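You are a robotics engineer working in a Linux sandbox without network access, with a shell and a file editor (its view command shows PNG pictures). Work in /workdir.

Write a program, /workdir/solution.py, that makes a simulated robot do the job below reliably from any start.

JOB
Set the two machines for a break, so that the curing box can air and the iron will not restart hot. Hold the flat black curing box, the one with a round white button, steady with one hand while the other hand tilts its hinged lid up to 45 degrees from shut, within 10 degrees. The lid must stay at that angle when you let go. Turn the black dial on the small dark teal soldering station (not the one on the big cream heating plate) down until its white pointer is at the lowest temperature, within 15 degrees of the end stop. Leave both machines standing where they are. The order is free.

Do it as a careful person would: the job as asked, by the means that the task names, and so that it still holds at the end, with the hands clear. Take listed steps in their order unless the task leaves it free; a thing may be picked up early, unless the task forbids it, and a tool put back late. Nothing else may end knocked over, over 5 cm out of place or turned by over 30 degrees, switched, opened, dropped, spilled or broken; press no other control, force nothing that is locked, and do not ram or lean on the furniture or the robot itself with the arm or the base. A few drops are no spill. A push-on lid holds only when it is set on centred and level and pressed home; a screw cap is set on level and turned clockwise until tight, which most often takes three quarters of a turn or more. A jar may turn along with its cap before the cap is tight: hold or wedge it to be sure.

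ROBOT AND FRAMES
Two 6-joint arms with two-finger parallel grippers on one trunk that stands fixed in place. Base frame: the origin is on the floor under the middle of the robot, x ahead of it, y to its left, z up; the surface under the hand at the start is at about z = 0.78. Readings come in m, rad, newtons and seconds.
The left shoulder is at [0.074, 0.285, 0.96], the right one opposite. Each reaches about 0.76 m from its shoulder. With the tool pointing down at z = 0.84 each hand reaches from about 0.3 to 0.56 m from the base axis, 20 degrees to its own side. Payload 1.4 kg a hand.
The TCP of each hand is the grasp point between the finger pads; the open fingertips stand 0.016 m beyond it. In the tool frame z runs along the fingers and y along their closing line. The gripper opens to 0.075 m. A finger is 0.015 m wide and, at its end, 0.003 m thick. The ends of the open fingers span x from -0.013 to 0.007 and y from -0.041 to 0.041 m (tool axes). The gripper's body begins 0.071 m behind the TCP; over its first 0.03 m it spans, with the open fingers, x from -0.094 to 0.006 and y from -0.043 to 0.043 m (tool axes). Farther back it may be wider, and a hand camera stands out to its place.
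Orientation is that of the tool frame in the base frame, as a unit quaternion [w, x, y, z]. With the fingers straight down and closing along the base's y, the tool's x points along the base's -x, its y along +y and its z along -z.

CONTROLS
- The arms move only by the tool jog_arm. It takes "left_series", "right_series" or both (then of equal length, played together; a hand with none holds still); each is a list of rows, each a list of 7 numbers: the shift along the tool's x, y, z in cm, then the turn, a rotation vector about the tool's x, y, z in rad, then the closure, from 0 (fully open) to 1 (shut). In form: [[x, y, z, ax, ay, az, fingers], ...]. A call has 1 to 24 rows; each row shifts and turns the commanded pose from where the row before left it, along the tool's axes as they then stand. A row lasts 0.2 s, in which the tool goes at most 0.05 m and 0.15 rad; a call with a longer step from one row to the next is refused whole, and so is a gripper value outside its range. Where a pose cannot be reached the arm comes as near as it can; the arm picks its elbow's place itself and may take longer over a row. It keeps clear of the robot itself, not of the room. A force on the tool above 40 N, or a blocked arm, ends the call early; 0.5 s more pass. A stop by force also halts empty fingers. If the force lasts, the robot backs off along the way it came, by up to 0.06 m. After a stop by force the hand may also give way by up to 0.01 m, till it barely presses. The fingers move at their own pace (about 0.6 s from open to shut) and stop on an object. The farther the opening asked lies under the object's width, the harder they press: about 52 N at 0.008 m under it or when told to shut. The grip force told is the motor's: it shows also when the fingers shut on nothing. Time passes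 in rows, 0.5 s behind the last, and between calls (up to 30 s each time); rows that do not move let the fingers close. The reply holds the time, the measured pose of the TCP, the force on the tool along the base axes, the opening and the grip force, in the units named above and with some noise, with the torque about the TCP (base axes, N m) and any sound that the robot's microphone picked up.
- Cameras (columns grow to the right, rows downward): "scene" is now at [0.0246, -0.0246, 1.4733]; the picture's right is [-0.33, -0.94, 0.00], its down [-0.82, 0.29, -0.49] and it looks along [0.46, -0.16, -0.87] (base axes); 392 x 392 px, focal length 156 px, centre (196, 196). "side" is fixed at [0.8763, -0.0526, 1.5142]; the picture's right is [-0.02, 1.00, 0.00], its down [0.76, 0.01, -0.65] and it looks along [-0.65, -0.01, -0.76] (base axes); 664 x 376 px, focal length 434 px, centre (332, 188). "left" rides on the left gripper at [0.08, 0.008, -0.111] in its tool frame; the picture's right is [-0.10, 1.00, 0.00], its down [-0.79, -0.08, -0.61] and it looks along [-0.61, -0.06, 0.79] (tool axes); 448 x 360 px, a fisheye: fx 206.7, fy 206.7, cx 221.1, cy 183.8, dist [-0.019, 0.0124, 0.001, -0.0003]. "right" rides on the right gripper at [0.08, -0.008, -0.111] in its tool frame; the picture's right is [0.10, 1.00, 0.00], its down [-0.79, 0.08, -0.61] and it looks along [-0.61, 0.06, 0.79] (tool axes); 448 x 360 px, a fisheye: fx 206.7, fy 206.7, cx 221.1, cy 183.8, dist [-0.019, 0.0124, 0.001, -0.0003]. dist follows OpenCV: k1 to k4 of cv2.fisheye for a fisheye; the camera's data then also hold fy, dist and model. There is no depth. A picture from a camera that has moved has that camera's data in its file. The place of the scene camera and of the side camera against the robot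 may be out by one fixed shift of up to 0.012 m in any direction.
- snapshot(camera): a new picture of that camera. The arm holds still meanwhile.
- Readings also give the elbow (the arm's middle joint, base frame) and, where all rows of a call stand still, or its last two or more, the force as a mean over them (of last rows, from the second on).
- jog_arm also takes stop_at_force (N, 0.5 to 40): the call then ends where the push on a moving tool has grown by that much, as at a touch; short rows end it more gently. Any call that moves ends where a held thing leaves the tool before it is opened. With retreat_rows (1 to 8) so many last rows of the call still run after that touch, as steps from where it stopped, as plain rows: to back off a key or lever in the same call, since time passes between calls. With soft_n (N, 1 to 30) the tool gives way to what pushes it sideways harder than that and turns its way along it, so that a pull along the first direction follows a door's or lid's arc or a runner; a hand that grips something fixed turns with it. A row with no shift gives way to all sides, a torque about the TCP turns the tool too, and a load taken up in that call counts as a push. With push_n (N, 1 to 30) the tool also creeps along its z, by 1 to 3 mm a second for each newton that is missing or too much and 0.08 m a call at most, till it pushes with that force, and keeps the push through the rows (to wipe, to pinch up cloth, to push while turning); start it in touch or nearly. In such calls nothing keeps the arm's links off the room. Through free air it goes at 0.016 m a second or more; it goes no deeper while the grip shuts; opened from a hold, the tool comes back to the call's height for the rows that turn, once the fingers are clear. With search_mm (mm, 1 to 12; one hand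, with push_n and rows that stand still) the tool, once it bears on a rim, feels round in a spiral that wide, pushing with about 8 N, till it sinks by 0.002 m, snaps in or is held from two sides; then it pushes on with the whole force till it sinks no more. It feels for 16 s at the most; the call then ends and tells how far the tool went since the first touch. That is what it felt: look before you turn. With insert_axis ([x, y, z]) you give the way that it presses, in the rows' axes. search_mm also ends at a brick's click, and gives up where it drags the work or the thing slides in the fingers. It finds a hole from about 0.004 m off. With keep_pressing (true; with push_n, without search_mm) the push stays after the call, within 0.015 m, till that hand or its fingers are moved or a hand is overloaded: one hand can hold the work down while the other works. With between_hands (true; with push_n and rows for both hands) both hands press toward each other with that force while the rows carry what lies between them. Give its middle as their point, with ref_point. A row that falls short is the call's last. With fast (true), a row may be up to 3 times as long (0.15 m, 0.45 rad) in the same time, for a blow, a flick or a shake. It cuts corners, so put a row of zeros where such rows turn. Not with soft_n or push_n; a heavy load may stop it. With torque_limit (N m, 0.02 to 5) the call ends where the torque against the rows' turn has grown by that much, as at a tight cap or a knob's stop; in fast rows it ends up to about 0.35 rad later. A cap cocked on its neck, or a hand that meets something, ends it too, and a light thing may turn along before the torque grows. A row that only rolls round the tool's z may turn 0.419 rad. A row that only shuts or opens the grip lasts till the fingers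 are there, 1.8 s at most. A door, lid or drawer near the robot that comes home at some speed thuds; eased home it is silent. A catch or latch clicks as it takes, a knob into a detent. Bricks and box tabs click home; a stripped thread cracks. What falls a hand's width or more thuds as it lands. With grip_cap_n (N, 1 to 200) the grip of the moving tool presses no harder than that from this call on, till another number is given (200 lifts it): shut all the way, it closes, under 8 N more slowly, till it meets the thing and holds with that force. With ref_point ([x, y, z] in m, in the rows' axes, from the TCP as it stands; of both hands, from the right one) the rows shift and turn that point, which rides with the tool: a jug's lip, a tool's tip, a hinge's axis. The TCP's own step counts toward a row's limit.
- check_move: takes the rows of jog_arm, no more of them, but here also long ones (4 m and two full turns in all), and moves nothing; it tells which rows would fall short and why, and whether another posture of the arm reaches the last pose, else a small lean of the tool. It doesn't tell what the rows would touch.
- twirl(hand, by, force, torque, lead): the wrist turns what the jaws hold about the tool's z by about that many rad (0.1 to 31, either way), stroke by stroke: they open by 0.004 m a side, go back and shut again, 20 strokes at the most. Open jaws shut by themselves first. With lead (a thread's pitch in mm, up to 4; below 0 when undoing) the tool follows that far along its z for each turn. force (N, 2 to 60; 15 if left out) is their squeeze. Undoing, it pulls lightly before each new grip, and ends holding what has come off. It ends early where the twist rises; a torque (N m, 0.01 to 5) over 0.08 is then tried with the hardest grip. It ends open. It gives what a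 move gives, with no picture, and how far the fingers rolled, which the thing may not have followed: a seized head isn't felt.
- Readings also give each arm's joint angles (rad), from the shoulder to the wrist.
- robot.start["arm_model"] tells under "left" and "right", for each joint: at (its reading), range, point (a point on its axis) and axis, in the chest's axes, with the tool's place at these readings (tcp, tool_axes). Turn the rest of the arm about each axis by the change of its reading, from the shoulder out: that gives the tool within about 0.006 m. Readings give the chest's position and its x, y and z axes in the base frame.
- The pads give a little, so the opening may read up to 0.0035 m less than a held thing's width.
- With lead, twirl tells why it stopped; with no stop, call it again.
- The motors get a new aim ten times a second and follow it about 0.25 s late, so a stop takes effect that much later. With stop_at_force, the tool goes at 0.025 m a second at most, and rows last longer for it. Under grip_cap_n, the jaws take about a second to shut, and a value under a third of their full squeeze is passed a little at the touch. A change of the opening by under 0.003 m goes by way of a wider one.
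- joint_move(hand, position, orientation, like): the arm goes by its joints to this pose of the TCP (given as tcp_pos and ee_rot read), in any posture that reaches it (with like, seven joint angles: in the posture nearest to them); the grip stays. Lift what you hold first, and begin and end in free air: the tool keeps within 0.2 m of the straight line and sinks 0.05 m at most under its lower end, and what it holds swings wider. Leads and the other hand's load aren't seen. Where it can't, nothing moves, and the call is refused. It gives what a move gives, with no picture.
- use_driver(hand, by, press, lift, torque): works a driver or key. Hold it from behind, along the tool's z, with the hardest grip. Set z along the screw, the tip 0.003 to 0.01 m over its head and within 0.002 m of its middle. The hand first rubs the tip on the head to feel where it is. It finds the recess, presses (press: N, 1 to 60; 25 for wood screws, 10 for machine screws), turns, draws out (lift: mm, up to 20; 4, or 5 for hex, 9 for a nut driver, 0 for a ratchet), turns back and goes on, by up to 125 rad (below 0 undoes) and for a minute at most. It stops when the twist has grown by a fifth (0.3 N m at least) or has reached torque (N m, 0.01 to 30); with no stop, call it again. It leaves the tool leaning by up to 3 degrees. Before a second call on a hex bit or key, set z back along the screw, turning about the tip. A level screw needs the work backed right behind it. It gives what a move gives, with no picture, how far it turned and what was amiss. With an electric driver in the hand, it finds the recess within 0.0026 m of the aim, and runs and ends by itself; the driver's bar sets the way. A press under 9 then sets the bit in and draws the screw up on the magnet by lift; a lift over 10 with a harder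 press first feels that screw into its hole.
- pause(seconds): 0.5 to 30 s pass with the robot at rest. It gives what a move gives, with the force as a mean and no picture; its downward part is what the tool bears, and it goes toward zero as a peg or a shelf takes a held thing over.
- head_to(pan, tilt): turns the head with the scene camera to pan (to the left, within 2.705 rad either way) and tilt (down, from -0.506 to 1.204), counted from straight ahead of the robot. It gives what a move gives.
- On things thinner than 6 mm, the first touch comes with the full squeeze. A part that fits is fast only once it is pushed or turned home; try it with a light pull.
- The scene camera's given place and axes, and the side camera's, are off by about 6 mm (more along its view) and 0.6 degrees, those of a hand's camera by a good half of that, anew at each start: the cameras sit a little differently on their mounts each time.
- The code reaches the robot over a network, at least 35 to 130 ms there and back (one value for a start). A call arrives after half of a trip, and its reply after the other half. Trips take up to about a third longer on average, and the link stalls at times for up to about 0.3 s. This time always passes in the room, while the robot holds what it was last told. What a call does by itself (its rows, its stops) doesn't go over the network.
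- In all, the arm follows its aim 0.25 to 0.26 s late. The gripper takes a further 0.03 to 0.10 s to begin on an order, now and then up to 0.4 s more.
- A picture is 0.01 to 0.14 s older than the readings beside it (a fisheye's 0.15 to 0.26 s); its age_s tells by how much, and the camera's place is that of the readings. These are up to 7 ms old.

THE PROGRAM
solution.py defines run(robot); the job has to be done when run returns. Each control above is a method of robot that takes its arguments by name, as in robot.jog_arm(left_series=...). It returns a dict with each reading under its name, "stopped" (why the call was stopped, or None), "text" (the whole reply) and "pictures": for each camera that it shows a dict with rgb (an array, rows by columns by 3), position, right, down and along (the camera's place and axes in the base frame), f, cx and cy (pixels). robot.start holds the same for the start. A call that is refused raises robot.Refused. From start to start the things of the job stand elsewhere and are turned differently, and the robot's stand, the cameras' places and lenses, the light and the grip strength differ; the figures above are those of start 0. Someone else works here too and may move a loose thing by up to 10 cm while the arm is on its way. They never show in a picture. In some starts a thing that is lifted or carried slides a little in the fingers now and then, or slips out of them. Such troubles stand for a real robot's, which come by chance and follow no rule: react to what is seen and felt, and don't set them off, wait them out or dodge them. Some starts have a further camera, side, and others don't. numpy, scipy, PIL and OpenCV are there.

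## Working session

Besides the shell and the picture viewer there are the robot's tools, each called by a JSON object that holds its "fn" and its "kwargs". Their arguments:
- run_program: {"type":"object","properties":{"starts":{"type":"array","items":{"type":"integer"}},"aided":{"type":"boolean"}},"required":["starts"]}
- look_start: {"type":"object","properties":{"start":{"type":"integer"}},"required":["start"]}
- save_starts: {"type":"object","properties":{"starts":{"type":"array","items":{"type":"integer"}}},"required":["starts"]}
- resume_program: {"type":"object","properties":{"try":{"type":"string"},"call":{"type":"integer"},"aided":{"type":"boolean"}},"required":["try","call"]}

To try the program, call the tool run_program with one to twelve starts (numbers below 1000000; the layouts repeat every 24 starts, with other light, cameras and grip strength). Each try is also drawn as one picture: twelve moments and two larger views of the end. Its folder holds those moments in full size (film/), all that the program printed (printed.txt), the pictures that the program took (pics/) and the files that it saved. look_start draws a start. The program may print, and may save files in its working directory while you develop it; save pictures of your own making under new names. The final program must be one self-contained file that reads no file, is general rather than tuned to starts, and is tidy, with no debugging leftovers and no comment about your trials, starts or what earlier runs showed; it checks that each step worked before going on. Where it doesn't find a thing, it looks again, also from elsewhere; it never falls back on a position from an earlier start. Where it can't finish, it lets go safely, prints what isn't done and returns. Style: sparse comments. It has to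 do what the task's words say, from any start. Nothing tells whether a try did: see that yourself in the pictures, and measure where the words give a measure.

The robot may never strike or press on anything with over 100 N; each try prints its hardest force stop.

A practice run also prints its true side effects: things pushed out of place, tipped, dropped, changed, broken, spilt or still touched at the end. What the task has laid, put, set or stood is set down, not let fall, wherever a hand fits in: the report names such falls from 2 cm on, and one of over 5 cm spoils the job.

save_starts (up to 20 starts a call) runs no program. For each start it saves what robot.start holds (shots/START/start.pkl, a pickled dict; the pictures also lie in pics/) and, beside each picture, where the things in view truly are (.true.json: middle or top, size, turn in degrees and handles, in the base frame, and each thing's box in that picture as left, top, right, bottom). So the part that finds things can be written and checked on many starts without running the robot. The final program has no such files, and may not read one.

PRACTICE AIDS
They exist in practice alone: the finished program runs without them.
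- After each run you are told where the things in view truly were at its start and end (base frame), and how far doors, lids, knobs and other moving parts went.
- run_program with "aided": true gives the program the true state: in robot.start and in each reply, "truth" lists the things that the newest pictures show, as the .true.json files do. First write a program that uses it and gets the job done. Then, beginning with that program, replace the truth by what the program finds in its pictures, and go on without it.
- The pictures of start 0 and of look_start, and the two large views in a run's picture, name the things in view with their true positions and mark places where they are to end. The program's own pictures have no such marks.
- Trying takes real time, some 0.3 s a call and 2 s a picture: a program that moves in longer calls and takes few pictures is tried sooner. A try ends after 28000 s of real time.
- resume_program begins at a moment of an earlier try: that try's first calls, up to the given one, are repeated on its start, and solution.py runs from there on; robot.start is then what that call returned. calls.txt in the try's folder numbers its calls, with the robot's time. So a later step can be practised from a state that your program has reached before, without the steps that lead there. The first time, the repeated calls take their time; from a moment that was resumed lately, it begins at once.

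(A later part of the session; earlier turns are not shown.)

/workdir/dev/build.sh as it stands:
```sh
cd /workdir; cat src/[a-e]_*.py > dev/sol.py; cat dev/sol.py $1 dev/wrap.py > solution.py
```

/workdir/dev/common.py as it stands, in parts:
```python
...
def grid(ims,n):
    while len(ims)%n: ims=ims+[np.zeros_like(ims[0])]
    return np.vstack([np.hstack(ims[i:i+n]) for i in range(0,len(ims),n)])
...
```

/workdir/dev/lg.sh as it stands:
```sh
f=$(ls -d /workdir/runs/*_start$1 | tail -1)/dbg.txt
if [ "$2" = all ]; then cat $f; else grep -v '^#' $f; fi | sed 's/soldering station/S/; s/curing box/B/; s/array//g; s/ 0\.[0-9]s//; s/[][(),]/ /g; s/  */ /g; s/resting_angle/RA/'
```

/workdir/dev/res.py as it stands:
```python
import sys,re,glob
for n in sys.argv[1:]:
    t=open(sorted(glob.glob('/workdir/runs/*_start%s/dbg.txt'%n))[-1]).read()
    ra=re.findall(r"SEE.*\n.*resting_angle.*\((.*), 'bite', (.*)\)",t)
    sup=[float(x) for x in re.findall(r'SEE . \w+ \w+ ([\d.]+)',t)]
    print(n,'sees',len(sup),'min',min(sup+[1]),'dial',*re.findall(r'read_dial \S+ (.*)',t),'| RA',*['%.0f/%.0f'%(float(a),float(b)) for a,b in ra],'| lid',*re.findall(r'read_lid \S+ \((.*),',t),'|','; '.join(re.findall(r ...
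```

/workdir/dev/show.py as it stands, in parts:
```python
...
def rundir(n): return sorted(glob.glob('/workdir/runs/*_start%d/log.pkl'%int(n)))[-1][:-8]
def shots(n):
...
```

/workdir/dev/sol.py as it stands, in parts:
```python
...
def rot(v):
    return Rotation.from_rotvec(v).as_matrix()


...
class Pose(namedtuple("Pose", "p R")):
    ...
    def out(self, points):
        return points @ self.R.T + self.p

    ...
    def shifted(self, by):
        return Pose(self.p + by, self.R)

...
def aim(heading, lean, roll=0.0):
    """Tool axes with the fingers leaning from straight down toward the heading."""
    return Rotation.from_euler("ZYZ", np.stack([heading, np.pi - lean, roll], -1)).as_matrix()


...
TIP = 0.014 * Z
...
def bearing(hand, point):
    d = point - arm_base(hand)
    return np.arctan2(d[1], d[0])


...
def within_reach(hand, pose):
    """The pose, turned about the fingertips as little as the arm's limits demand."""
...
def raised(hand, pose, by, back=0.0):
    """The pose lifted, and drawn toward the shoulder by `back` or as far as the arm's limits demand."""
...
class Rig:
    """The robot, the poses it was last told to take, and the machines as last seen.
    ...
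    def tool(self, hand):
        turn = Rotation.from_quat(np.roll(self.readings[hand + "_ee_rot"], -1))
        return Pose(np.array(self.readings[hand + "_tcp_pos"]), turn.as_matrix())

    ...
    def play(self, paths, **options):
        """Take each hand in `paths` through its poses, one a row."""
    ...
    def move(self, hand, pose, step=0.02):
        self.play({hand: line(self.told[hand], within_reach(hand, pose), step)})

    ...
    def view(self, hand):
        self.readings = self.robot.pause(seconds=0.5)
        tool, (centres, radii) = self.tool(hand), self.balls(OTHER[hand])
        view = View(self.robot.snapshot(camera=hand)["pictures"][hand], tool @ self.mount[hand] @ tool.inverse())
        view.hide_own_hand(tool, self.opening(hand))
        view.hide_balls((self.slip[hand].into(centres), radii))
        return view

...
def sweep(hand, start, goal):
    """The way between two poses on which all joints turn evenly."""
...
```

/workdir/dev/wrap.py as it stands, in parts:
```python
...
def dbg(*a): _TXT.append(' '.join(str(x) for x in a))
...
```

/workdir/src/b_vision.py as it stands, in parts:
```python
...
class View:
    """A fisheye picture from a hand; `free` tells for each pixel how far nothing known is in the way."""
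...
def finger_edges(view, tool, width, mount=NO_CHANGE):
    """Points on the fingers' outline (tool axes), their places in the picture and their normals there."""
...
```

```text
truly, at the start (base frame, m): UV curing box middle [0.544, -0.07, 0.799], turned -98.0 degrees; curing box lid middle [0.545, -0.052, 0.819], turned to -0.0 degrees (shut 0.0, open 100.0); temperature dial middle [0.614, 0.083, 0.839], turned to 70.0 degrees (shut 0.0, open 240.0); heating plate dial middle [0.355, -0.365, 0.836], turned to 0.0 degrees (shut 0.0, open 240.0); soldering iron middle [0.321, 0.153, 0.795], turned -101.0 degrees; small black phone middle [0.361, 0.037, 0.784], turned -86.0 degrees; wide rubber offcut middle [0.39, 0.096, 0.785], turned 0.0 degrees; heating plate switch middle [0.357, -0.432, 0.827], turned to -12.0 degrees (shut -12.0, open 12.0); flat file middle [0.412, 0.098, 0.789], turned -83.0 degrees; tin heat shield middle [0.392, 0.173, 0.788], turned -90.0 degrees; tweezers arm middle [0.411, 0.173, 0.793], turned to -0.0 degrees (shut 0.0, open 5.0); curved tweezers middle [0.413, 0.182, 0.792], turned -55.0 degrees; red precision screwdriver middle [0.448, 0.093, 0.793], turned -97.0 degrees; screen heating plate middle [0.45, -0.39, 0.806], turned -90.0 degrees; red soldering pad middle [0.372, 0.22, 0.785], turned -92.0 degrees; small lithium cell middle [0.441, 0.169, 0.79], turned -140.0 degrees
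truly, at the end (base frame, m): UV curing box middle [0.545, -0.07, 0.799], turned -99.0 degrees; curing box lid middle [0.56, -0.055, 0.852], turned to 44.7 degrees (shut 0.0, open 100.0); temperature dial middle [0.614, 0.083, 0.839], turned to 0.0 degrees (shut 0.0, open 240.0); heating plate dial middle [0.355, -0.365, 0.836], turned to 0.0 degrees (shut 0.0, open 240.0); blue phone mainboard middle [0.325, 0.27, 0.79], turned -73.0 degrees; red soldering pad middle [0.372, 0.22, 0.785], turned -92.0 degrees; silicone work mat middle [0.415, 0.234, 0.784], turned -92.0 degrees; tweezers arm middle [0.411, 0.173, 0.793], turned to -0.0 degrees (shut 0.0, open 5.0); tin heat shield middle [0.392, 0.173, 0.788], turned -90.0 degrees; curved tweezers middle [0.413, 0.182, 0.792], turned -55.0 degrees; white earbud middle [0.47, 0.269, 0.791], turned -102.0 degrees; scorched rubber block middle [0.409, 0.345, 0.787], turned 0.0 degrees; soldering iron middle [0.321, 0.153, 0.795], turned -101.0 degrees; opened neckband module middle [0.478, 0.216, 0.791], turned -57.0 degrees; small lithium cell middle [0.441, 0.169, 0.79], turned -140.0 degrees; plastic pry stick middle [0.477, 0.243, 0.79], turned -28.0 degrees
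truly, parts that move: curing box lid turns from 0 (shut) to 100 (open) degrees: -0 at the start, -0 to 44.8 on the way, 44.7 at the end; temperature dial turns from 0 (shut) to 240 (open) degrees: 70 at the start, 0 to 81.8 on the way, 0 at the end; heating plate dial turns from 0 (shut) to 240 (open) degrees: 0 at the start, 0 to 0 on the way, 0 at the end; heating plate switch turns from -12 (shut) to 12 (open) degrees: -12 at the start, -12 to -12 on the way, -12 at the end; tweezers arm turns from 0 (shut) to 5 (open) degrees: -0 at the start, -0 to -0 on the way, -0 at the end; curing box button slides from 0 (shut) to 2 (open) mm: -0 at the start, -0 to -0 on the way, -0 at the end; soldering station switch turns from -12 (shut) to 12 (open) degrees: -12 at the start, -12 to -12 on the way, -12 at the end; right mat lid turns from 0 (shut) to 130 (open) degrees: -0 at the start, -0 to -0 on the way, -0 at the end

start 57: the program ran to its end; ended at 147 s after 111 calls; force stops 0; side effects: none; picture: runs/021_start57/film.png
truly, at the start (base frame, m): UV curing box middle [0.483, -0.002, 0.799], turned -171.0 degrees; curing box lid middle [0.5, 0.002, 0.819], turned to -0.0 degrees (shut 0.0, open 100.0); temperature dial middle [0.564, 0.133, 0.839], turned to 70.0 degrees (shut 0.0, open 240.0); small black phone middle [0.311, 0.087, 0.784], turned -86.0 degrees; soldering iron middle [0.271, 0.203, 0.795], turned -101.0 degrees; wide rubber offcut middle [0.34, 0.146, 0.785], turned 0.0 degrees; flat file middle [0.362, 0.148, 0.789], turned -83.0 degrees; heating plate dial middle [0.305, -0.315, 0.836], turned to 0.0 degrees (shut 0.0, open 240.0); curing box button middle [0.418, 0.006, 0.814], slid to -0.0 (shut 0.0,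 open 0.002); red precision screwdriver middle [0.398, 0.143, 0.793], turned -97.0 degrees; tin heat shield middle [0.342, 0.223, 0.788], turned -90.0 degrees; paper warranty label middle [0.413, 0.072, 0.783], its own corners [[0.395, 0.086, 0.784], [0.412, 0.05, 0.78], [0.43, 0.059, 0.781], [0.413, 0.095, 0.784]], 100% lying open; tweezers arm middle [0.362, 0.223, 0.793], turned to -0.0 degrees (shut 0.0, open 5.0); curved tweezers middle [0.363, 0.232, 0.792], turned -55.0 degrees; fan rotor middle [0.535, -0.18, 0.847], turned to -0.0 degrees (shut 0.0, open 360.0); spare part pack middle [0.431, 0.095, 0.782], turned 0.0 degrees
truly, at the end (base frame, m): UV curing box middle [0.482, -0.002, 0.8], turned -170.0 degrees; curing box lid middle [0.499, -0.012, 0.855], turned to 47.3 degrees (shut 0.0, open 100.0); temperature dial middle [0.564, 0.133, 0.839], turned to -0.0 degrees (shut 0.0, open 240.0); heating plate dial middle [0.305, -0.315, 0.836], turned to 0.0 degrees (shut 0.0, open 240.0); tweezers arm middle [0.362, 0.223, 0.793], turned to -0.0 degrees (shut 0.0, open 5.0); heating plate switch middle [0.308, -0.382, 0.827], turned to -12.0 degrees (shut -12.0, open 12.0); curved tweezers middle [0.363, 0.232, 0.792], turned -55.0 degrees; screen heating plate middle [0.4, -0.34, 0.806], turned -90.0 degrees; tin heat shield middle [0.342, 0.223, 0.788], turned -90.0 degrees; small lithium cell middle [0.391, 0.219, 0.79], turned -140.0 degrees; red soldering pad middle [0.322, 0.27, 0.785], turned -92.0 degrees; opened neckband module middle [0.428, 0.266, 0.791], turned -57.0 degrees; silicone work mat middle [0.365, 0.284, 0.784], turned -92.0 degrees; plastic pry stick middle [0.427, 0.293, 0.79], turned -28.0 degrees; white earbud middle [0.42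, 0.319, 0.791], turned -102.0 degrees; red precision screwdriver middle [0.398, 0.143, 0.793], turned -97.0 degrees
truly, parts that move: curing box lid turns from 0 (shut) to 100 (open) degrees: -0 at the start, -0 to 47.4 on the way, 47.3 at the end; temperature dial turns from 0 (shut) to 240 (open) degrees: 70 at the start, -0 to 70.1 on the way, -0 at the end; heating plate dial turns from 0 (shut) to 240 (open) degrees: 0 at the start, 0 to 0 on the way, 0 at the end; curing box button slides from 0 (shut) to 2 (open) mm: -0 at the start, -0 to -0 on the way, -0 at the end; tweezers arm turns from 0 (shut) to 5 (open) degrees: -0 at the start, -0 to -0 on the way, -0 at the end; fan rotor turns from 0 (shut) to 360 (open) degrees: -0 at the start, -0 to -0 on the way, -0 at the end; fume fan switch turns from -12 (shut) to 12 (open) degrees: -12 at the start, -12 to -12 on the way, -12 at the end; right mat lid turns from 0 (shut) to 130 (open) degrees: -0 at the start, -0 to -0 on the way, -0 at the end

start 58: the program ran to its end; ended at 270 s after 218 calls; force stops 0; side effects: none; picture: runs/021_start58/film.png
truly, at the start (base frame, m): UV curing box middle [0.403, -0.094, 0.795], turned -53.0 degrees; curing box lid middle [0.392, -0.081, 0.815], turned to -0.0 degrees (shut 0.0, open 100.0); temperature dial middle [0.614, 0.083, 0.839], turned to 70.0 degrees (shut 0.0, open 240.0); heating plate dial middle [0.355, -0.365, 0.836], turned to 0.0 degrees (shut 0.0, open 240.0); soldering iron middle [0.321, 0.153, 0.795], turned -101.0 degrees; small black phone middle [0.361, 0.037, 0.784], turned -86.0 degrees; curing box button middle [0.427, -0.155, 0.811], slid to -0.0 (shut 0.0, open 0.002); wide rubber offcut middle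 [0.39, 0.096, 0.785], turned 0.0 degrees; flat file middle [0.412, 0.098, 0.789], turned -83.0 degrees; heating plate switch middle [0.357, -0.432, 0.827], turned to -12.0 degrees (shut -12.0, open 12.0); tin heat shield middle [0.392, 0.173, 0.788], turned -90.0 degrees; tweezers arm middle [0.411, 0.173, 0.793], turned to -0.0 degrees (shut 0.0, open 5.0); red precision screwdriver middle [0.448, 0.093, 0.793], turned -97.0 degrees; curved tweezers middle [0.413, 0.182, 0.792], turned -55.0 degrees; screen heating plate middle [0.45, -0.39, 0.806], turned -90.0 degrees; paper warranty label middle [0.464, 0.024, 0.783], its own corners [[0.446, 0.036, 0.784], [0.464, 0.001, 0.78], [0.482, 0.011, 0.781], [0.463, 0.046, 0.784]], 100% lying open
truly, at the end (base frame, m): UV curing box middle [0.403, -0.094, 0.795], turned -53.0 degrees; curing box lid middle [0.402, -0.073, 0.847], turned to 42.4 degrees (shut 0.0, open 100.0); temperature dial middle [0.614, 0.083, 0.839], turned to -0.0 degrees (shut 0.0, open 240.0); heating plate dial middle [0.355, -0.365, 0.836], turned to 0.0 degrees (shut 0.0, open 240.0); blue phone mainboard middle [0.325, 0.27, 0.79], turned -73.0 degrees; red soldering pad middle [0.372, 0.22, 0.785], turned -92.0 degrees; key flex strip middle [0.408, 0.203, 0.788], turned -42.0 degrees; silicone work mat middle [0.415, 0.234, 0.784], turned -92.0 degrees; tweezers arm middle [0.411, 0.173, 0.793], turned to -0.0 degrees (shut 0.0, open 5.0); tin heat shield middle [0.392, 0.173, 0.788], turned -90.0 degrees; curing box button middle [0.427, -0.155, 0.811], slid to -0.0 (shut 0.0, open 0.002); curved tweezers middle [0.413, 0.182, 0.792], turned -55.0 degrees; scorched rubber block middle [0.409, 0.345, 0.787], turned 0.0 degrees; white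 earbud middle [0.47, 0.269, 0.791], turned -102.0 degrees; soldering iron middle [0.321, 0.153, 0.795], turned -101.0 degrees; opened neckband module middle [0.478, 0.216, 0.791], turned -57.0 degrees
truly, parts that move: curing box lid turns from 0 (shut) to 100 (open) degrees: -0 at the start, -0 to 42.5 on the way, 42.4 at the end; temperature dial turns from 0 (shut) to 240 (open) degrees: 70 at the start, -0 to 92.9 on the way, -0 at the end; heating plate dial turns from 0 (shut) to 240 (open) degrees: 0 at the start, 0 to 0 on the way, 0 at the end; curing box button slides from 0 (shut) to 2 (open) mm: -0 at the start, -0 to -0 on the way, -0 at the end; heating plate switch turns from -12 (shut) to 12 (open) degrees: -12 at the start, -12 to -12 on the way, -12 at the end; tweezers arm turns from 0 (shut) to 5 (open) degrees: -0 at the start, -0 to -0 on the way, -0 at the end; soldering station switch turns from -12 (shut) to 12 (open) degrees: -12 at the start, -12 to -12 on the way, -12 at the end; right mat lid turns from 0 (shut) to 130 (open) degrees: -0 at the start, -0 to -0 on the way, -0 at the end

start 60: the program ran to its end; ended at 242 s after 168 calls; force stops 0; side effects: none; picture: runs/021_start60/film.png
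truly, at the start (base frame, m): UV curing box middle [0.544, -0.123, 0.799], turned -93.0 degrees; curing box lid middle [0.544, -0.105, 0.819], turned to -0.0 degrees (shut 0.0, open 100.0); temperature dial middle [0.614, 0.034, 0.839], turned to 70.0 degrees (shut 0.0, open 240.0); soldering iron middle [0.321, 0.103, 0.795], turned -101.0 degrees; small black phone middle [0.361, -0.013, 0.784], turned -86.0 degrees; wide rubber offcut middle [0.39, 0.046, 0.785], turned 0.0 degrees; heating plate dial middle [0.355, -0.415, 0.836], turned to 0.0 degrees (shut 0.0, open 240.0); flat file middle [0.412, 0.048, 0.789], turned -83.0 degrees; tin heat shield middle [0.392, 0.123, 0.788], turned -90.0 degrees; tweezers arm middle [0.411, 0.123, 0.793], turned to -0.0 degrees (shut 0.0, open 5.0); curved tweezers middle [0.413, 0.132, 0.792], turned -55.0 degrees; red soldering pad middle [0.372, 0.17, 0.785], turned -92.0 degrees; curing box button middle [0.523, -0.185, 0.815], slid to -0.0 (shut 0.0, open 0.002); red precision screwdriver middle [0.448, 0.043, 0.793], turned -97.0 degrees; blue phone mainboard middle [0.325, 0.22, 0.79], turned -73.0 degrees; small lithium cell middle [0.441, 0.119, 0.79], turned -140.0 degrees
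truly, at the end (base frame, m): UV curing box middle [0.544, -0.123, 0.799], turned -94.0 degrees; curing box lid middle [0.557, -0.106, 0.851], turned to 43.6 degrees (shut 0.0, open 100.0); temperature dial middle [0.612, 0.033, 0.839], turned to 0.0 degrees (shut 0.0, open 240.0); blue phone mainboard middle [0.325, 0.22, 0.79], turned -73.0 degrees; heating plate dial middle [0.355, -0.415, 0.836], turned to 0.0 degrees (shut 0.0, open 240.0); scorched rubber block middle [0.409, 0.295, 0.787], turned 0.0 degrees; red soldering pad middle [0.372, 0.17, 0.785], turned -92.0 degrees; long rubber block middle [0.417, 0.325, 0.787], turned 0.0 degrees; silicone work mat middle [0.414, 0.184, 0.784], turned -92.0 degrees; white earbud middle [0.47, 0.219, 0.791], turned -102.0 degrees; tweezers arm middle [0.411, 0.123, 0.793], turned to -0.0 degrees (shut 0.0, open 5.0); charging board middle [0.353, 0.364, 0.781], turned -28.0 degrees; tin heat shield middle [0.392, 0.123, 0.788], turned -90.0 degrees; curved tweezers middle [0.413, 0.132, 0.792], turned -55.0 degrees; opened neckband module middle [0.478, 0.166, 0.791], turned -57.0 degrees; curing box button middle [0.522, -0.185, 0.815], slid to -0.0 (shut 0.0, open 0.002)
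truly, parts that move: curing box lid turns from 0 (shut) to 100 (open) degrees: -0 at the start, -0 to 45.3 on the way, 43.6 at the end; temperature dial turns from 0 (shut) to 240 (open) degrees: 70 at the start, -0 to 70 on the way, 0 at the end; heating plate dial turns from 0 (shut) to 240 (open) degrees: 0 at the start, 0 to 0 on the way, 0 at the end; tweezers arm turns from 0 (shut) to 5 (open) degrees: -0 at the start, -0 to -0 on the way, -0 at the end; curing box button slides from 0 (shut) to 2 (open) mm: -0 at the start, -0 to -0 on the way, -0 at the end; soldering station switch turns from -12 (shut) to 12 (open) degrees: -12 at the start, -12 to -12 on the way, -12 at the end; middle mat lid turns from 0 (shut) to 130 (open) degrees: -0 at the start, -0 to -0 on the way, -0 at the end; right mat lid turns from 0 (shut) to 130 (open) degrees: -0 at the start, -0 to -0 on the way, -0 at the end

start 62: the program ran to its end; ended at 159 s after 114 calls; force stops 0; side effects: none; picture: runs/021_start62/film.png
truly, at the start (base frame, m): UV curing box middle [0.516, -0.073, 0.799], turned 4.0 degrees; curing box lid middle [0.499, -0.075, 0.819], turned to -0.0 degrees (shut 0.0, open 100.0); temperature dial middle [0.614, 0.083, 0.839], turned to 70.0 degrees (shut 0.0, open 240.0); soldering iron middle [0.321, 0.153, 0.795], turned -101.0 degrees; small black phone middle [0.361, 0.037, 0.784], turned -86.0 degrees; wide rubber offcut middle [0.39, 0.096, 0.785], turned 0.0 degrees; flat file middle [0.412, 0.098, 0.789], turned -83.0 degrees; heating plate dial middle [0.355, -0.365, 0.836], turned to 0.0 degrees (shut 0.0, open 240.0); tin heat shield middle [0.392, 0.173, 0.788], turned -90.0 degrees; tweezers arm middle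 [0.411, 0.173, 0.793], turned to -0.0 degrees (shut 0.0, open 5.0); red precision screwdriver middle [0.448, 0.093, 0.793], turned -97.0 degrees; curved tweezers middle [0.413, 0.182, 0.792], turned -55.0 degrees; paper warranty label middle [0.464, 0.023, 0.783], its own corners [[0.446, 0.036, 0.784], [0.465, 0.001, 0.78], [0.482, 0.011, 0.781], [0.463, 0.046, 0.784]], 100% lying open; red soldering pad middle [0.372, 0.22, 0.785], turned -92.0 degrees; small lithium cell middle [0.441, 0.169, 0.79], turned -140.0 degrees; spare part pack middle [0.481, 0.045, 0.782], turned 0.0 degrees
truly, at the end (base frame, m): UV curing box middle [0.517, -0.073, 0.799], turned 3.0 degrees; curing box lid middle [0.499, -0.063, 0.85], turned to 42.2 degrees (shut 0.0, open 100.0); temperature dial middle [0.614, 0.083, 0.839], turned to -0.0 degrees (shut 0.0, open 240.0); heating plate dial middle [0.355, -0.365, 0.836], turned to 0.0 degrees (shut 0.0, open 240.0); blue phone mainboard middle [0.325, 0.27, 0.79], turned -73.0 degrees; red soldering pad middle [0.372, 0.22, 0.785], turned -92.0 degrees; tweezers arm middle [0.411, 0.173, 0.793], turned to -0.0 degrees (shut 0.0, open 5.0); tin heat shield middle [0.392, 0.173, 0.788], turned -90.0 degrees; silicone work mat middle [0.415, 0.234, 0.784], turned -92.0 degrees; curved tweezers middle [0.413, 0.182, 0.792], turned -55.0 degrees; soldering iron middle [0.321, 0.153, 0.795], turned -101.0 degrees; heating plate switch middle [0.357, -0.432, 0.827], turned to -12.0 degrees (shut -12.0, open 12.0); white earbud middle [0.47, 0.269, 0.791], turned -102.0 degrees; scorched rubber block middle [0.409, 0.345, 0.787], turned 0.0 degrees; opened neckband module middle [0.478, 0.216, 0.791], turned -57.0 degrees; small lithium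 cell middle [0.441, 0.169, 0.79], turned -140.0 degrees
truly, parts that move: curing box lid turns from 0 (shut) to 100 (open) degrees: -0 at the start, -0 to 42.3 on the way, 42.2 at the end; temperature dial turns from 0 (shut) to 240 (open) degrees: 70 at the start, -0 to 70 on the way, -0 at the end; heating plate dial turns from 0 (shut) to 240 (open) degrees: 0 at the start, 0 to 0 on the way, 0 at the end; tweezers arm turns from 0 (shut) to 5 (open) degrees: -0 at the start, -0 to -0 on the way, -0 at the end; heating plate switch turns from -12 (shut) to 12 (open) degrees: -12 at the start, -12 to -12 on the way, -12 at the end; soldering station switch turns from -12 (shut) to 12 (open) degrees: -12 at the start, -12 to -12 on the way, -12 at the end; right mat lid turns from 0 (shut) to 130 (open) degrees: -0 at the start, -0 to -0 on the way, -0 at the end; middle mat lid turns from 0 (shut) to 130 (open) degrees: -0 at the start, -0 to -0 on the way, -0 at the end

start 63: the program ran to its end; ended at 260 s after 201 calls; force stops 0; side effects: none; picture: runs/021_start63/film.png
truly, at the start (base frame, m): UV curing box middle [0.363, -0.148, 0.795], turned -21.0 degrees; curing box lid middle [0.346, -0.143, 0.815], turned to -0.0 degrees (shut 0.0, open 100.0); temperature dial middle [0.564, 0.033, 0.839], turned to 70.0 degrees (shut 0.0, open 240.0); heating plate dial middle [0.305, -0.415, 0.836], turned to 0.0 degrees (shut 0.0, open 240.0); small black phone middle [0.311, -0.013, 0.784], turned -86.0 degrees; soldering iron middle [0.271, 0.103, 0.795], turned -101.0 degrees; wide rubber offcut middle [0.34, 0.046, 0.785], turned 0.0 degrees; flat file middle [0.362, 0.048, 0.789], turned -83.0 degrees; curing box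 button middle [0.415, -0.187, 0.811], slid to -0.0 (shut 0.0, open 0.002); red precision screwdriver middle [0.398, 0.043, 0.793], turned -97.0 degrees; tin heat shield middle [0.342, 0.123, 0.788], turned -90.0 degrees; tweezers arm middle [0.361, 0.123, 0.793], turned to -0.0 degrees (shut 0.0, open 5.0); curved tweezers middle [0.363, 0.132, 0.792], turned -55.0 degrees; paper warranty label middle [0.414, -0.026, 0.783], its own corners [[0.395, -0.014, 0.784], [0.414, -0.049, 0.78], [0.432, -0.039, 0.781], [0.413, -0.004, 0.784]], 100% lying open; small lithium cell middle [0.391, 0.119, 0.79], turned -140.0 degrees; heating plate switch middle [0.307, -0.482, 0.827], turned to -12.0 degrees (shut -12.0, open 12.0)
truly, at the end (base frame, m): UV curing box middle [0.363, -0.148, 0.795], turned -21.0 degrees; curing box lid middle [0.35, -0.13, 0.848], turned to 44.2 degrees (shut 0.0, open 100.0); temperature dial middle [0.564, 0.033, 0.839], turned to -0.0 degrees (shut 0.0, open 240.0); curing box button middle [0.415, -0.187, 0.811], slid to -0.0 (shut 0.0, open 0.002); scorched rubber block middle [0.359, 0.295, 0.787], turned 0.0 degrees; white earbud middle [0.42, 0.219, 0.791], turned -102.0 degrees; long rubber block middle [0.367, 0.325, 0.787], turned 0.0 degrees; blue phone mainboard middle [0.275, 0.22, 0.79], turned -73.0 degrees; fan rotor middle [0.535, -0.28, 0.847], turned to -0.0 degrees (shut 0.0, open 360.0); silicone work mat middle [0.364, 0.184, 0.784], turned -92.0 degrees; plastic pry stick middle [0.427, 0.193, 0.79], turned -28.0 degrees; heating plate dial middle [0.305, -0.415, 0.836], turned to 0.0 degrees (shut 0.0, open 240.0); red soldering pad middle [0.322, 0.17, 0.785], turned -92.0 degrees; large shield can middle [0.455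, 0.259, 0.784], turned -75.0 degrees; opened neckband module middle [0.428, 0.166, 0.791], turned -57.0 degrees; square lithium cell middle [0.453, 0.218, 0.785], turned -70.0 degrees
truly, parts that move: curing box lid turns from 0 (shut) to 100 (open) degrees: -0 at the start, -0 to 44.3 on the way, 44.2 at the end; temperature dial turns from 0 (shut) to 240 (open) degrees: 70 at the start, -0 to 70 on the way, -0 at the end; heating plate dial turns from 0 (shut) to 240 (open) degrees: 0 at the start, 0 to 0 on the way, 0 at the end; curing box button slides from 0 (shut) to 2 (open) mm: -0 at the start, -0 to -0 on the way, -0 at the end; tweezers arm turns from 0 (shut) to 5 (open) degrees: -0 at the start, -0 to -0 on the way, -0 at the end; heating plate switch turns from -12 (shut) to 12 (open) degrees: -12 at the start, -12 to -12 on the way, -12 at the end; left mat lid turns from 0 (shut) to 130 (open) degrees: -0 at the start, -0 to -0 on the way, -0 at the end; fan rotor turns from 0 (shut) to 360 (open) degrees: -0 at the start, -0 to -0 on the way, -0 at the end
While clearing the hands: a move ended early (stopped in row 1 (left hand): the held thing left the tool; the commanded pose is now the measured one).
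```

```bash
cd /workdir/dev && python res.py 65 48 49 52 54 55 56 57 58 60 62 63; for s in 56 58; do echo == $s; bash lg.sh $s all | grep -v "detect\|camera_mount\|staging" | awk '/plan_dial/{p=1} p{print} /SETBACK/{if(p)exit}' | cut -c1-150; done
```

```text
65 sees 16 min 0.54 dial 77.0 -1.0 | RA -6/10 10/12 34/20 44/19 | lid 2.4 46.5 | 
48 sees 17 min 0.57 dial 65.0 1.0 | RA -8/8 9/8 30/12 43/11 44/11 | lid 0.5 43.6 | 
49 sees 16 min 0.47 dial 69.0 -2.0 | RA -6/8 11/7 31/13 44/8 | lid 1.2 44.5 | 
52 sees 18 min 0.48 dial 72.0 1.0 | RA -9/8 11/10 33/11 43/12 45/13 | lid -0.3 41.6 | 
54 sees 18 min 0.44 dial 74.0 -1.0 | RA -6/8 12/9 34/9 40/10 43/9 | lid -0.3 44.4 | 
55 sees 18 min 0.54 dial 78.0 5.0 | RA -5/10 13/12 34/16 41/16 46/17 | lid 1.4 48.8 | 
56 sees 28 min 0.53 dial 69.0 76.0 87.0 -1.0 | RA -6/9 9/9 30/11 43/12 44/12 | lid 1.8 44.6 | a move ended early (stopped in row 1 (left hand): the held thing left the tool; the commanded pose is now the measured one); the fingers missed the dial
57 sees 18 min 0.52 dial 72.0 -1.0 | RA -6/9 14/10 34/13 41/13 44/13 | lid -1.3 50.0 | 
58 sees 34 min 0.55 dial 73.0 82.0 95.0 51.0 1.0 | RA -4/9 16/10 34/10 42/10 45/10 | lid -1.3 42.1 | the fingers missed the dial; a move ended early (stopped in row 5 (left hand): the held thing left the tool; the commanded pose is now the measured one)
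60 sees 22 min 0.49 dial None 75.0 -3.0 | RA -10/6 6/6 28/8 40/9 46/9 | lid 2.5 0.7 43.6 | the dial's pointer does not show; the holding fingers slid off the curing box
62 sees 19 min 0.42 dial 74.0 0.0 | RA -5/8 14/11 34/13 43/14 | lid -0.2 39.5 | 
63 sees 27 min 0.5 dial 70.0 71.0 69.0 -3.0 | RA -6/10 13/12 33/12 41/15 43/14 | lid -1.0 43.6 | the fingers missed the dial; a move ended early (stopped in row 1 (left hand): the held thing left the tool; the commanded pose is now the measured one); a move ended early (stopped in row 1 (left hand): the held thing left the tool; the commanded pose is now the measured one); the curing box has been moved
== 56
 plan_dial 39. 32.173 69. 
#29 t=33.7 l n=5 0.612 0.082 0.896 err 0.1 -1.3 5. -0.1 -0.5 0.4 F -13.5 3.4 -2.3 w 0.0499 
 #31 SEE l S 0.76 0.615 0.082 0.83 d 0. 4.7 1.5 -2.3 0.7 -0.9 ang 0.0 tcp 11.7 1.6 60.5 
#32 t=36.4 l n=4 0.612 0.09 0.864 err -0.7 -0.6 7.8 0.3 -0.2 0.1 F -7.3 0.5 0.1 w 0.0499 
 #34 SEE l S 0.66 0.615 0.086 0.83 d -0.4 3.2 0.9 0.3 0.1 0. ang 0.0 tcp 5.4 0.8 30.6 
#35 t=38.9 l n=3 0.613 0.092 0.845 err -0.4 -1.7 6.8 -0.1 -0.2 -0.2 F -7.1 1.3 1.0 w 0.0499 
 #37 SEE l S 0.54 0.612 0.09 0.832 d -2.3 4. 2. -0.3 0.6 -1.2 ang 0.0 tcp 7.4 4.6 9. 
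#38 t=41.0 l n=1 0.611 0.095 0.854 err -2.1 0.5 -3.1 0.3 0.5 0.2 F -10.6 1.6 -2.0 w 0.0499 
#39 t=41.8 l n=1 0.612 0.092 0.863 err -1.6 1.5 -6.1 0.1 0.6 0.1 F 2.3 0.2 -1.5 w 0.0499 
 #41 SEE l S 0.54 0.612 0.087 0.833 d -0.6 -2.4 0.8 0. 0.1 -0.5 ang 0.0 tcp 2.4 3. 12.4 
SETBACK a move ended early stopped in row 1 left hand : the held thing left the tool; the commanded pose is now the measured one 
== 58
 plan_dial 42. 30.615 73. 
#29 t=35.2 l n=6 0.612 0.08 0.896 err -1. 0.2 -7.6 0.5 1. 0.1 F 2.6 -1.1 0.5 w 0.0498 
 #31 SEE l S 0.64 0.616 0.081 0.835 d 0.6 5.9 7.2 -2.5 -1.3 -0.6 ang 0.0 tcp 10.8 1.2 42.3 
#32 t=37.6 l n=2 0.613 0.088 0.885 err -2. -0.4 -8.7 0.5 1.2 0.3 F 13.5 -2.9 0.4 w 0.0498 
 #34 SEE l S 0.57 0.613 0.085 0.837 d -2.9 3.6 2.3 0.1 0.7 -0.8 ang 0.0 tcp 6.1 3.7 28.4 
#35 t=40.1 l n=3 0.61 0.09 0.857 err 1.7 -1. 9.3 0.1 -1. 0.3 F -4.3 0.3 1.6 w 0.0498 
#36 t=40.9 l n=1 0.607 0.092 0.852 err 2.9 -1.4 7.4 0. -1.5 -0. F -1.2 0.5 1.1 w 0.0498 
 #38 SEE l S 0.55 0.611 0.088 0.837 d -2.4 3.2 -0.5 -1.2 0.7 -2.7 ang 0.0 tcp 6.9 4.7 12. 
#39 t=42.9 l n=1 0.607 0.096 0.854 err 0.9 -0.3 3.9 0.2 -0.3 0.5 F -12.0 1.5 -1.1 w 0.0498 
 #41 SEE l S 0.55 0.61 0.088 0.837 d -0.2 0.3 -0. -0.4 0. -0.5 ang 0.0 tcp 2.9 1.7 11.1 
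#42 t=48.0 l n=1 0.607 0.096 0.854 err -1.2 3.3 7.8 -0.3 0.6 0.6 F -1.1 2.0 3.0 w 0.0 
#43 t=49.2 l n=1 0.607 0.096 0.854 err 1.3 0. 6.7 -0.2 -0.6 0.1 F 8.6 -1.4 1.2 w 0.0502 
SETBACK the fingers missed the dial
```

```bash
cd /workdir/dev && python - <<'E'
import glob,re
for f in sorted(glob.glob('/workdir/runs/02[01]*/dbg.txt'))+sorted(glob.glob('/workdir/runs/01[3-6]*/dbg.txt')):
    L=open(f).read().split('\n')
    for i,l in enumerate(L):
        if 'plan_dial' in l:
            lean=re.findall(r'\[\s*([\d.]+)',l)[0]; tcp=None; ws=[]; sb=''
            for m in L[i+1:]:
                if 'SEE' in m and not ws: tcp=m.split('tcp')[1]; k=m.split()[0]
                if m.startswith('#') and float(m.split(' w ')[1].split()[0])<.04: ws.append(m.split(' w ')[1].split()[0])
                if 'SETBACK' in m: sb=m[8:40]; break
                if 'staging' in m and ws: break
            print(f.split('/')[3],k,lean,tcp,ws,sb)
E
python show.py 58 34 38 41 >/dev/null; cp out/a.png out/b.png; python show.py 56 34 37 41 >/dev/null; python - <<'E'
import cv2,numpy as np
a=cv2.imread('/workdir/dev/out/a.png');b=cv2.imread('/workdir/dev/out/b.png');cv2.imwrite('/workdir/dev/out/a.png',np.vstack([a,b])[:,:1140])
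E
```

```text
020_start40 #37 21.  [ 2.6  3.9 10.3] ['0.0233', '0.0237'] 
020_start41 #53 48.  [ 3.8 -2.6 29.7] [] lost sight of the soldering stat
020_start41 #143 45.  [ 3.4  1.7 13.8] ['0.023', '0.0229'] 
020_start42 #39 24.  [ 2.8  3.  10.8] ['0.0233', '0.0233'] 
020_start43 #37 39.  [ 3.3  2.2 14.1] ['0.0236', '0.0236'] 
020_start44 #37 24.  [ 3.9  4.8 10. ] ['0.0233', '0.0233'] 
020_start46 #37 42.  [ 5.5  4.6 12.5] ['0.0229', '0.0231'] 
020_start47 #42 24.  [3.1 0.6 9.2] ['0.0232', '0.0232'] 
020_start53 #40 42.  [ 3.7  1.6 11.1] ['0.0235', '0.0235'] 
021_start48 #35 45.  [ 5.1  3.4 33.4] ['0.0235', '0.0235'] 
021_start49 #35 45.  [ 6.7  5.7 32. ] ['0.0232', '0.0233'] 
021_start52 #37 42.  [ 6.3  3.  12.3] ['0.0235', '0.0235'] 
021_start54 #36 48.  [ 1.8  4.2 37.3] ['0.0235', '0.0234'] 
021_start55 #39 21.  [ 3.7  2.3 11.3] ['0.0233', '0.0236'] 
021_start56 #41 39.  [ 2.4  3.  12.4] [] a move ended early (stopped in r
021_start56 #77 42.  [ 2.6  1.5 13.2] ['0.0001'] the fingers missed the dial
021_start56 #111 45.  [ 3.4  0.8 33.3] ['0.0237', '0.0234'] 
021_start57 #37 24.  [ 3.1  4.2 13.5] ['0.0235', '0.0235'] 
021_start58 #41 42.  [ 2.9  1.7 11.1] ['0.0'] the fingers missed the dial
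021_start58 #76 42.  [ 4.8  4.4 13.3] ['0.0228'] a move ended early (stopped in r
021_start58 #113 36.  [ 4.2  2.6 14.7] ['0.0232', '0.0232'] 
021_start58 #139 39.  [ 2.5  4.4 11.8] ['0.0237', '0.0237'] 
021_start60 #53 45.  [ 1.6  0.9 32.8] ['0.0231', '0.0231'] 
021_start62 #37 42.  [ 5.6  2.7 11.4] ['0.0233', '0.0233'] 
021_start63 #37 33.  [ 3.3  3.8 12.2] ['0.0003'] the fingers missed the dial
021_start63 #75 36.  [ 4.8  1.9 13.9] [] a move ended early (stopped in r
021_start63 #108 33.  [ 4.8  2.9 11.1] ['0.0234', '0.0234'] 
021_start65 #34 48.  [ 4.4 -1.3 34.4] ['0.0235', '0.0235'] 
013_start30 #36 51.  [ 4.5  3.3 11.8] ['0.0232', '0.0233'] 
013_start31 #42 21.  [ 2.5 -0.8  9.4] ['0.0235', '0.0234'] 
013_start32 #33 39.  [4.9 2.8 7.7] ['0.0236', '0.0236'] 
013_start33 #33 24.  [3.7 2.1 7. ] ['0.0238', '0.0238'] 
013_start50 #56 42.  [ 2.8  1.9 10.7] ['0.0229', '0.0223'] 
014_start34 #41 39.  [4.2 4.9 9.1] ['0.0237', '0.0237'] 
014_start36 #54 45.  [ 2.8 -1.4  7.3] ['0.0234', '0.0234'] 
014_start38 #36 39.  [3.8 0.4 9.7] ['0.0234', '0.0234'] 
014_start39 #33 33.  [ 3.9  3.3 10.5] ['0.0236', '0.0236'] 
014_start74 #33 39.  [ 4.   4.1 11.5] ['0.0233', '0.0233'] 
```

View /workdir/dev/out/a.png

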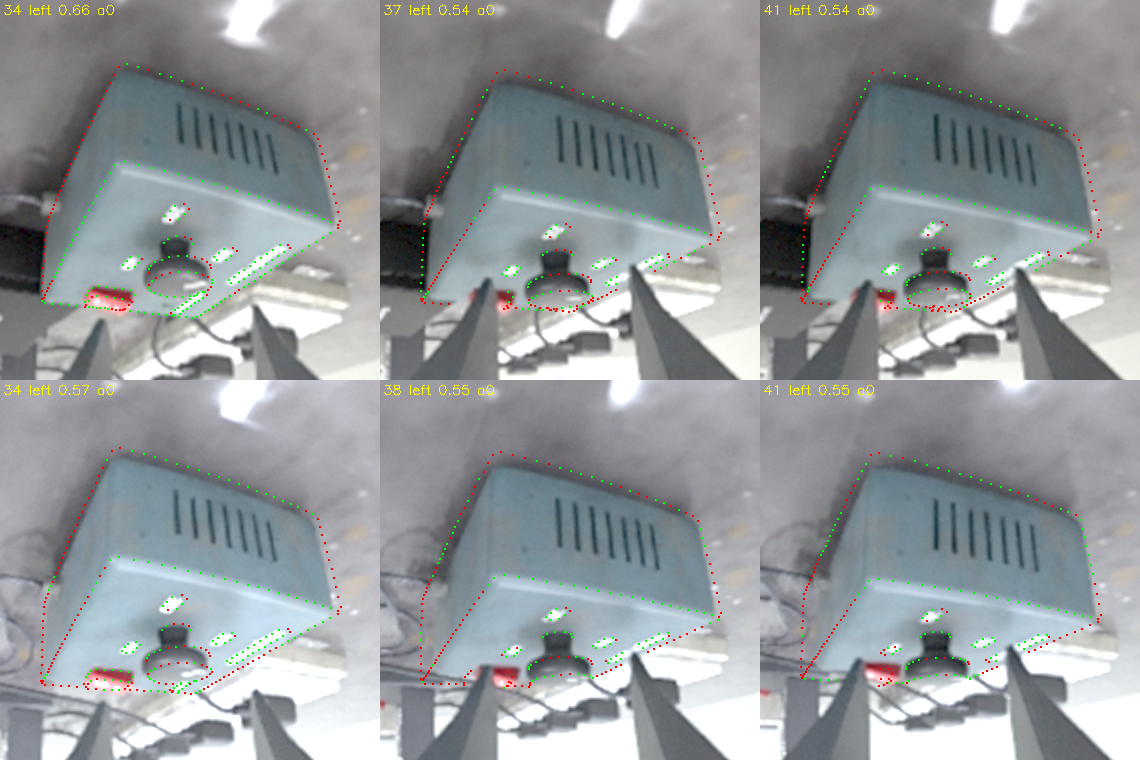

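```bash
cd /workdir/dev && for f in ../runs/02[01]*/dbg.txt; do echo $(echo $f | cut -d/ -f3) $(grep camera_mount $f | sed 's/camera_mount [0-9.]*s//; s/array//g; s/[][(),]/ /g'| tr '\n' '|'); done; cat > mnt.py <<'E'
from show import *
ims=[]
for n in map(int,sys.argv[1:]):
    L=pickle.load(open(rundir(n)+'/log.pkl','rb')); m=[Pose(*kw) for name,kw,r in L if name=='mount'][0]
    for d in shots(n)[:2]:
        v=View(d['pic']); t=d['tool']; _,uv,nm=finger_edges(v,t,d['width'],m)
        c=(uv.min(0)+uv.max(0))/2; size=380; k=size/(np.ptp(uv,axis=0).max()*1.1+10)
        im=cv2.warpAffine(d['pic']['rgb'],np.c_[np.eye(2)*k,size/2-k*c],(size,size),flags=cv2.INTER_CUBIC)[:,:,::-1].copy()
        for p in uv:
            x,y=np.round((p-c)*k+size/2).astype(int); cv2.rectangle(im,(x,y),(x+1,y+1),(0,0,255),-1)
        ims.append(im)
cv2.imwrite('out/a.png',grid(ims[::2]+ims[1::2],len(ims)//2))
E
python mnt.py 56 58 63
```

```text
020_start40 2. 0.6 -1. 0.18 -0.06 0.09 | -2.5 -1.4 -1.1 -0.16 -0.54 0.11 |
020_start41 7.3 4. -3.2 0.42 -0.37 0.57 | 3.2 1. -0.3 -0.26 -0.37 -0.05 |
020_start42 0.8 0.3 1.3 0.07 -0.4 -0.23 | -1.1 2.1 3. -0.29 -0.63 0.1 |
020_start43 -1.5 2.6 2.4 0.45 -0.26 0.53 | 1.9 -0.2 -0. -0.21 -0.44 0.24 |
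020_start44 7.2 -0.7 -7.6 0.06 -0.3 0.12 | 4.6 -1.9 -7.7 -0.18 -0.35 0.13 |
020_start46 2.8 3.2 1.8 0.11 -0.32 0.1 | 5.5 -1.1 -3.7 -0.51 -0.45 0.34 |
020_start47 -6.1 3.2 5.9 0.39 -0.29 0.13 | 5.5 1. 2.4 0.06 -0.39 0.04 |
020_start53 2.1 1.5 0.5 0.08 -0.41 -0.16 | -0.1 -1.1 -2.9 -0.12 -0.34 0.26 |
021_start48 5.3 3.1 -7.5 0.47 -0.18 0.12 | 3.4 1. 6.1 -0.12 -0.48 -0.09 |
021_start49 0.6 5.9 -1.4 0.27 -0.34 0.4 | 4.7 -0.1 4.7 -0.22 -0.17 -0.05 |
021_start52 2.1 1.1 -0.1 -0.1 -0.25 -0.17 | -0.6 0.8 -0.1 -0.47 -0.38 0.03 |
021_start54 -0.6 0.2 3.4 0.34 0.09 0.01 | 6.5 1. 2.1 -0.2 -0.38 -0.02 |
021_start55 7.8 -0.5 -6.6 0.27 -0.26 0.28 | 3.7 0.8 -1.8 -0.15 -0.54 -0.07 |
021_start56 3.9 1.6 -3.4 0.15 -0.19 0.33 | 1.2 -0.9 1.5 -0.46 -0.35 -0.22 |
021_start57 3.1 -3.3 -7.1 0.65 -0.36 0.01 | 3.3 -3. -3.2 -0.27 -0.48 0.15 |
021_start58 2.9 0.8 1.2 0.24 -0.4 0.34 | 2.9 -1.5 0.8 -0.37 -0.29 0.12 |
021_start60 3.8 1.9 3.1 0.31 0.05 0.22 | 4. 0.8 -4.7 0.08 -0.74 -0.09 |
021_start62 6.2 0.6 -3.2 0.18 -0.41 0.21 | 0.6 -3.1 2.5 -0.38 -0.49 0. |
021_start63 3.6 1. -3.3 0.37 -0.27 0.3 | 7.9 -3.8 -4.2 -0.44 -0.49 0.16 |
021_start65 -0.7 -0.7 2.9 0.2 -0.11 0.49 | 0.5 -0.3 -1.6 -0.44 -0.33 0.29 |
```

View /workdir/dev/out/a.png

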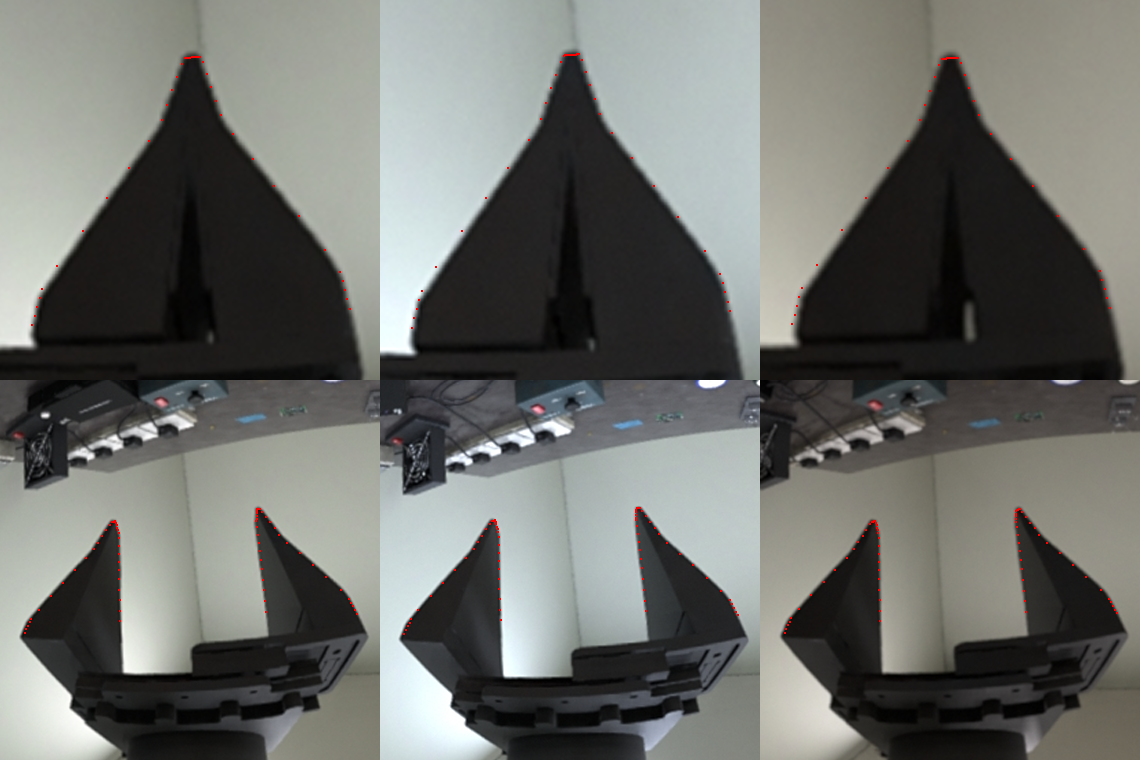

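```bash
cd /workdir/dev && cat > x_side.py <<'E'


def run(robot):
    rig = Rig(robot)
    tip = rig.tool("left").out(TIP)
    for lean, up, back in (0.95, 0.06, 0.04), (0.75, 0.05, 0.045):
        h = bearing("right", tip)
        goal = within_reach("right", Pose(tip + Z * up - rot(Z * h) @ X * back, aim(h, lean)))
        if lean > .9:
            rig.play({"right": sweep("right", rig.told["right"], raised("right", goal, 0.05, 0.08))})
        rig.move("right", goal.shifted(-rot(Z * h) @ X * 0.04 + 0.02 * Z))
        rig.view("right")
    rig.view("left")
E
bash build.sh dev/x_side.py
```

```text
(no output)
```

{"fn": "resume_program", "kwargs": {"try": "021_start58", "call": 41}}

```text
start 58: the program ran to its end; ended at 52 s after 9 calls; force stops 0; side effects: none; picture: runs/022_start58/film.png
truly, at the start (base frame, m): UV curing box middle [0.403, -0.094, 0.795], turned -53.0 degrees; curing box lid middle [0.392, -0.081, 0.815], turned to -0.0 degrees (shut 0.0, open 100.0); temperature dial middle [0.614, 0.083, 0.839], turned to 70.0 degrees (shut 0.0, open 240.0); heating plate dial middle [0.355, -0.365, 0.836], turned to 0.0 degrees (shut 0.0, open 240.0); soldering iron middle [0.321, 0.153, 0.795], turned -101.0 degrees; small black phone middle [0.361, 0.037, 0.784], turned -86.0 degrees; curing box button middle [0.427, -0.155, 0.811], slid to -0.0 (shut 0.0, open 0.002); wide rubber offcut middle [0.39, 0.096, 0.785], turned 0.0 degrees; flat file middle [0.412, 0.098, 0.789], turned -83.0 degrees; heating plate switch middle [0.357, -0.432, 0.827], turned to -12.0 degrees (shut -12.0, open 12.0); tin heat shield middle [0.392, 0.173, 0.788], turned -90.0 degrees; tweezers arm middle [0.411, 0.173, 0.793], turned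 to -0.0 degrees (shut 0.0, open 5.0); red precision screwdriver middle [0.448, 0.093, 0.793], turned -97.0 degrees; curved tweezers middle [0.413, 0.182, 0.792], turned -55.0 degrees; screen heating plate middle [0.45, -0.39, 0.806], turned -90.0 degrees; paper warranty label middle [0.464, 0.024, 0.783], its own corners [[0.446, 0.036, 0.784], [0.464, 0.001, 0.78], [0.482, 0.011, 0.781], [0.463, 0.046, 0.784]], 100% lying open
truly, at the end (base frame, m): UV curing box middle [0.403, -0.094, 0.795], turned -53.0 degrees; curing box lid middle [0.392, -0.081, 0.815], turned to -0.0 degrees (shut 0.0, open 100.0); temperature dial middle [0.614, 0.083, 0.839], turned to 70.0 degrees (shut 0.0, open 240.0); soldering station middle [0.62, 0.065, 0.804], turned -90.0 degrees; soldering station switch middle [0.606, 0.032, 0.83], turned to -12.0 degrees (shut -12.0, open 12.0); right mat lid middle [0.495, 0.092, 0.788], turned to -0.0 degrees (shut 0.0, open 130.0); middle mat lid middle [0.498, 0.129, 0.788], turned to -0.0 degrees (shut 0.0, open 130.0); left mat lid middle [0.5, 0.165, 0.788], turned to -0.0 degrees (shut 0.0, open 130.0); spare part pack middle [0.481, 0.045, 0.782], turned 0.0 degrees; soldering iron cord middle [0.498, -0.023, 0.785]; soldering station cord middle [0.674, -0.031, 0.799]; amber tape wad middle [0.472, 0.129, 0.785], turned -105.0 degrees; taped microphone middle [0.47, 0.116, 0.785], turned -90.0 degrees; paper warranty label middle [0.464, 0.024, 0.783], its own corners [[0.446, 0.036, 0.784], [0.464, 0.001, 0.78], [0.482, 0.011, 0.781], [0.463, 0.046, 0.784]], 100% lying open; SIM card holder middle [0.472, 0.143, 0.784], turned -102.0 degrees; small shield can middle [0.474, 0.155, 0.784], turned -119.0 degrees
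truly, parts that move: curing box lid turns from 0 (shut) to 100 (open) degrees: -0 at the start, -0 to -0 on the way, -0 at the end; temperature dial turns from 0 (shut) to 240 (open) degrees: 70 at the start, 70 to 70 on the way, 70 at the end; heating plate dial turns from 0 (shut) to 240 (open) degrees: 0 at the start, 0 to 0 on the way, 0 at the end; curing box button slides from 0 (shut) to 2 (open) mm: -0 at the start, -0 to -0 on the way, -0 at the end; heating plate switch turns from -12 (shut) to 12 (open) degrees: -12 at the start, -12 to -12 on the way, -12 at the end; tweezers arm turns from 0 (shut) to 5 (open) degrees: -0 at the start, -0 to -0 on the way, -0 at the end; soldering station switch turns from -12 (shut) to 12 (open) degrees: -12 at the start, -12 to -12 on the way, -12 at the end; right mat lid turns from 0 (shut) to 130 (open) degrees: -0 at the start, -0 to -0 on the way, -0 at the end
```

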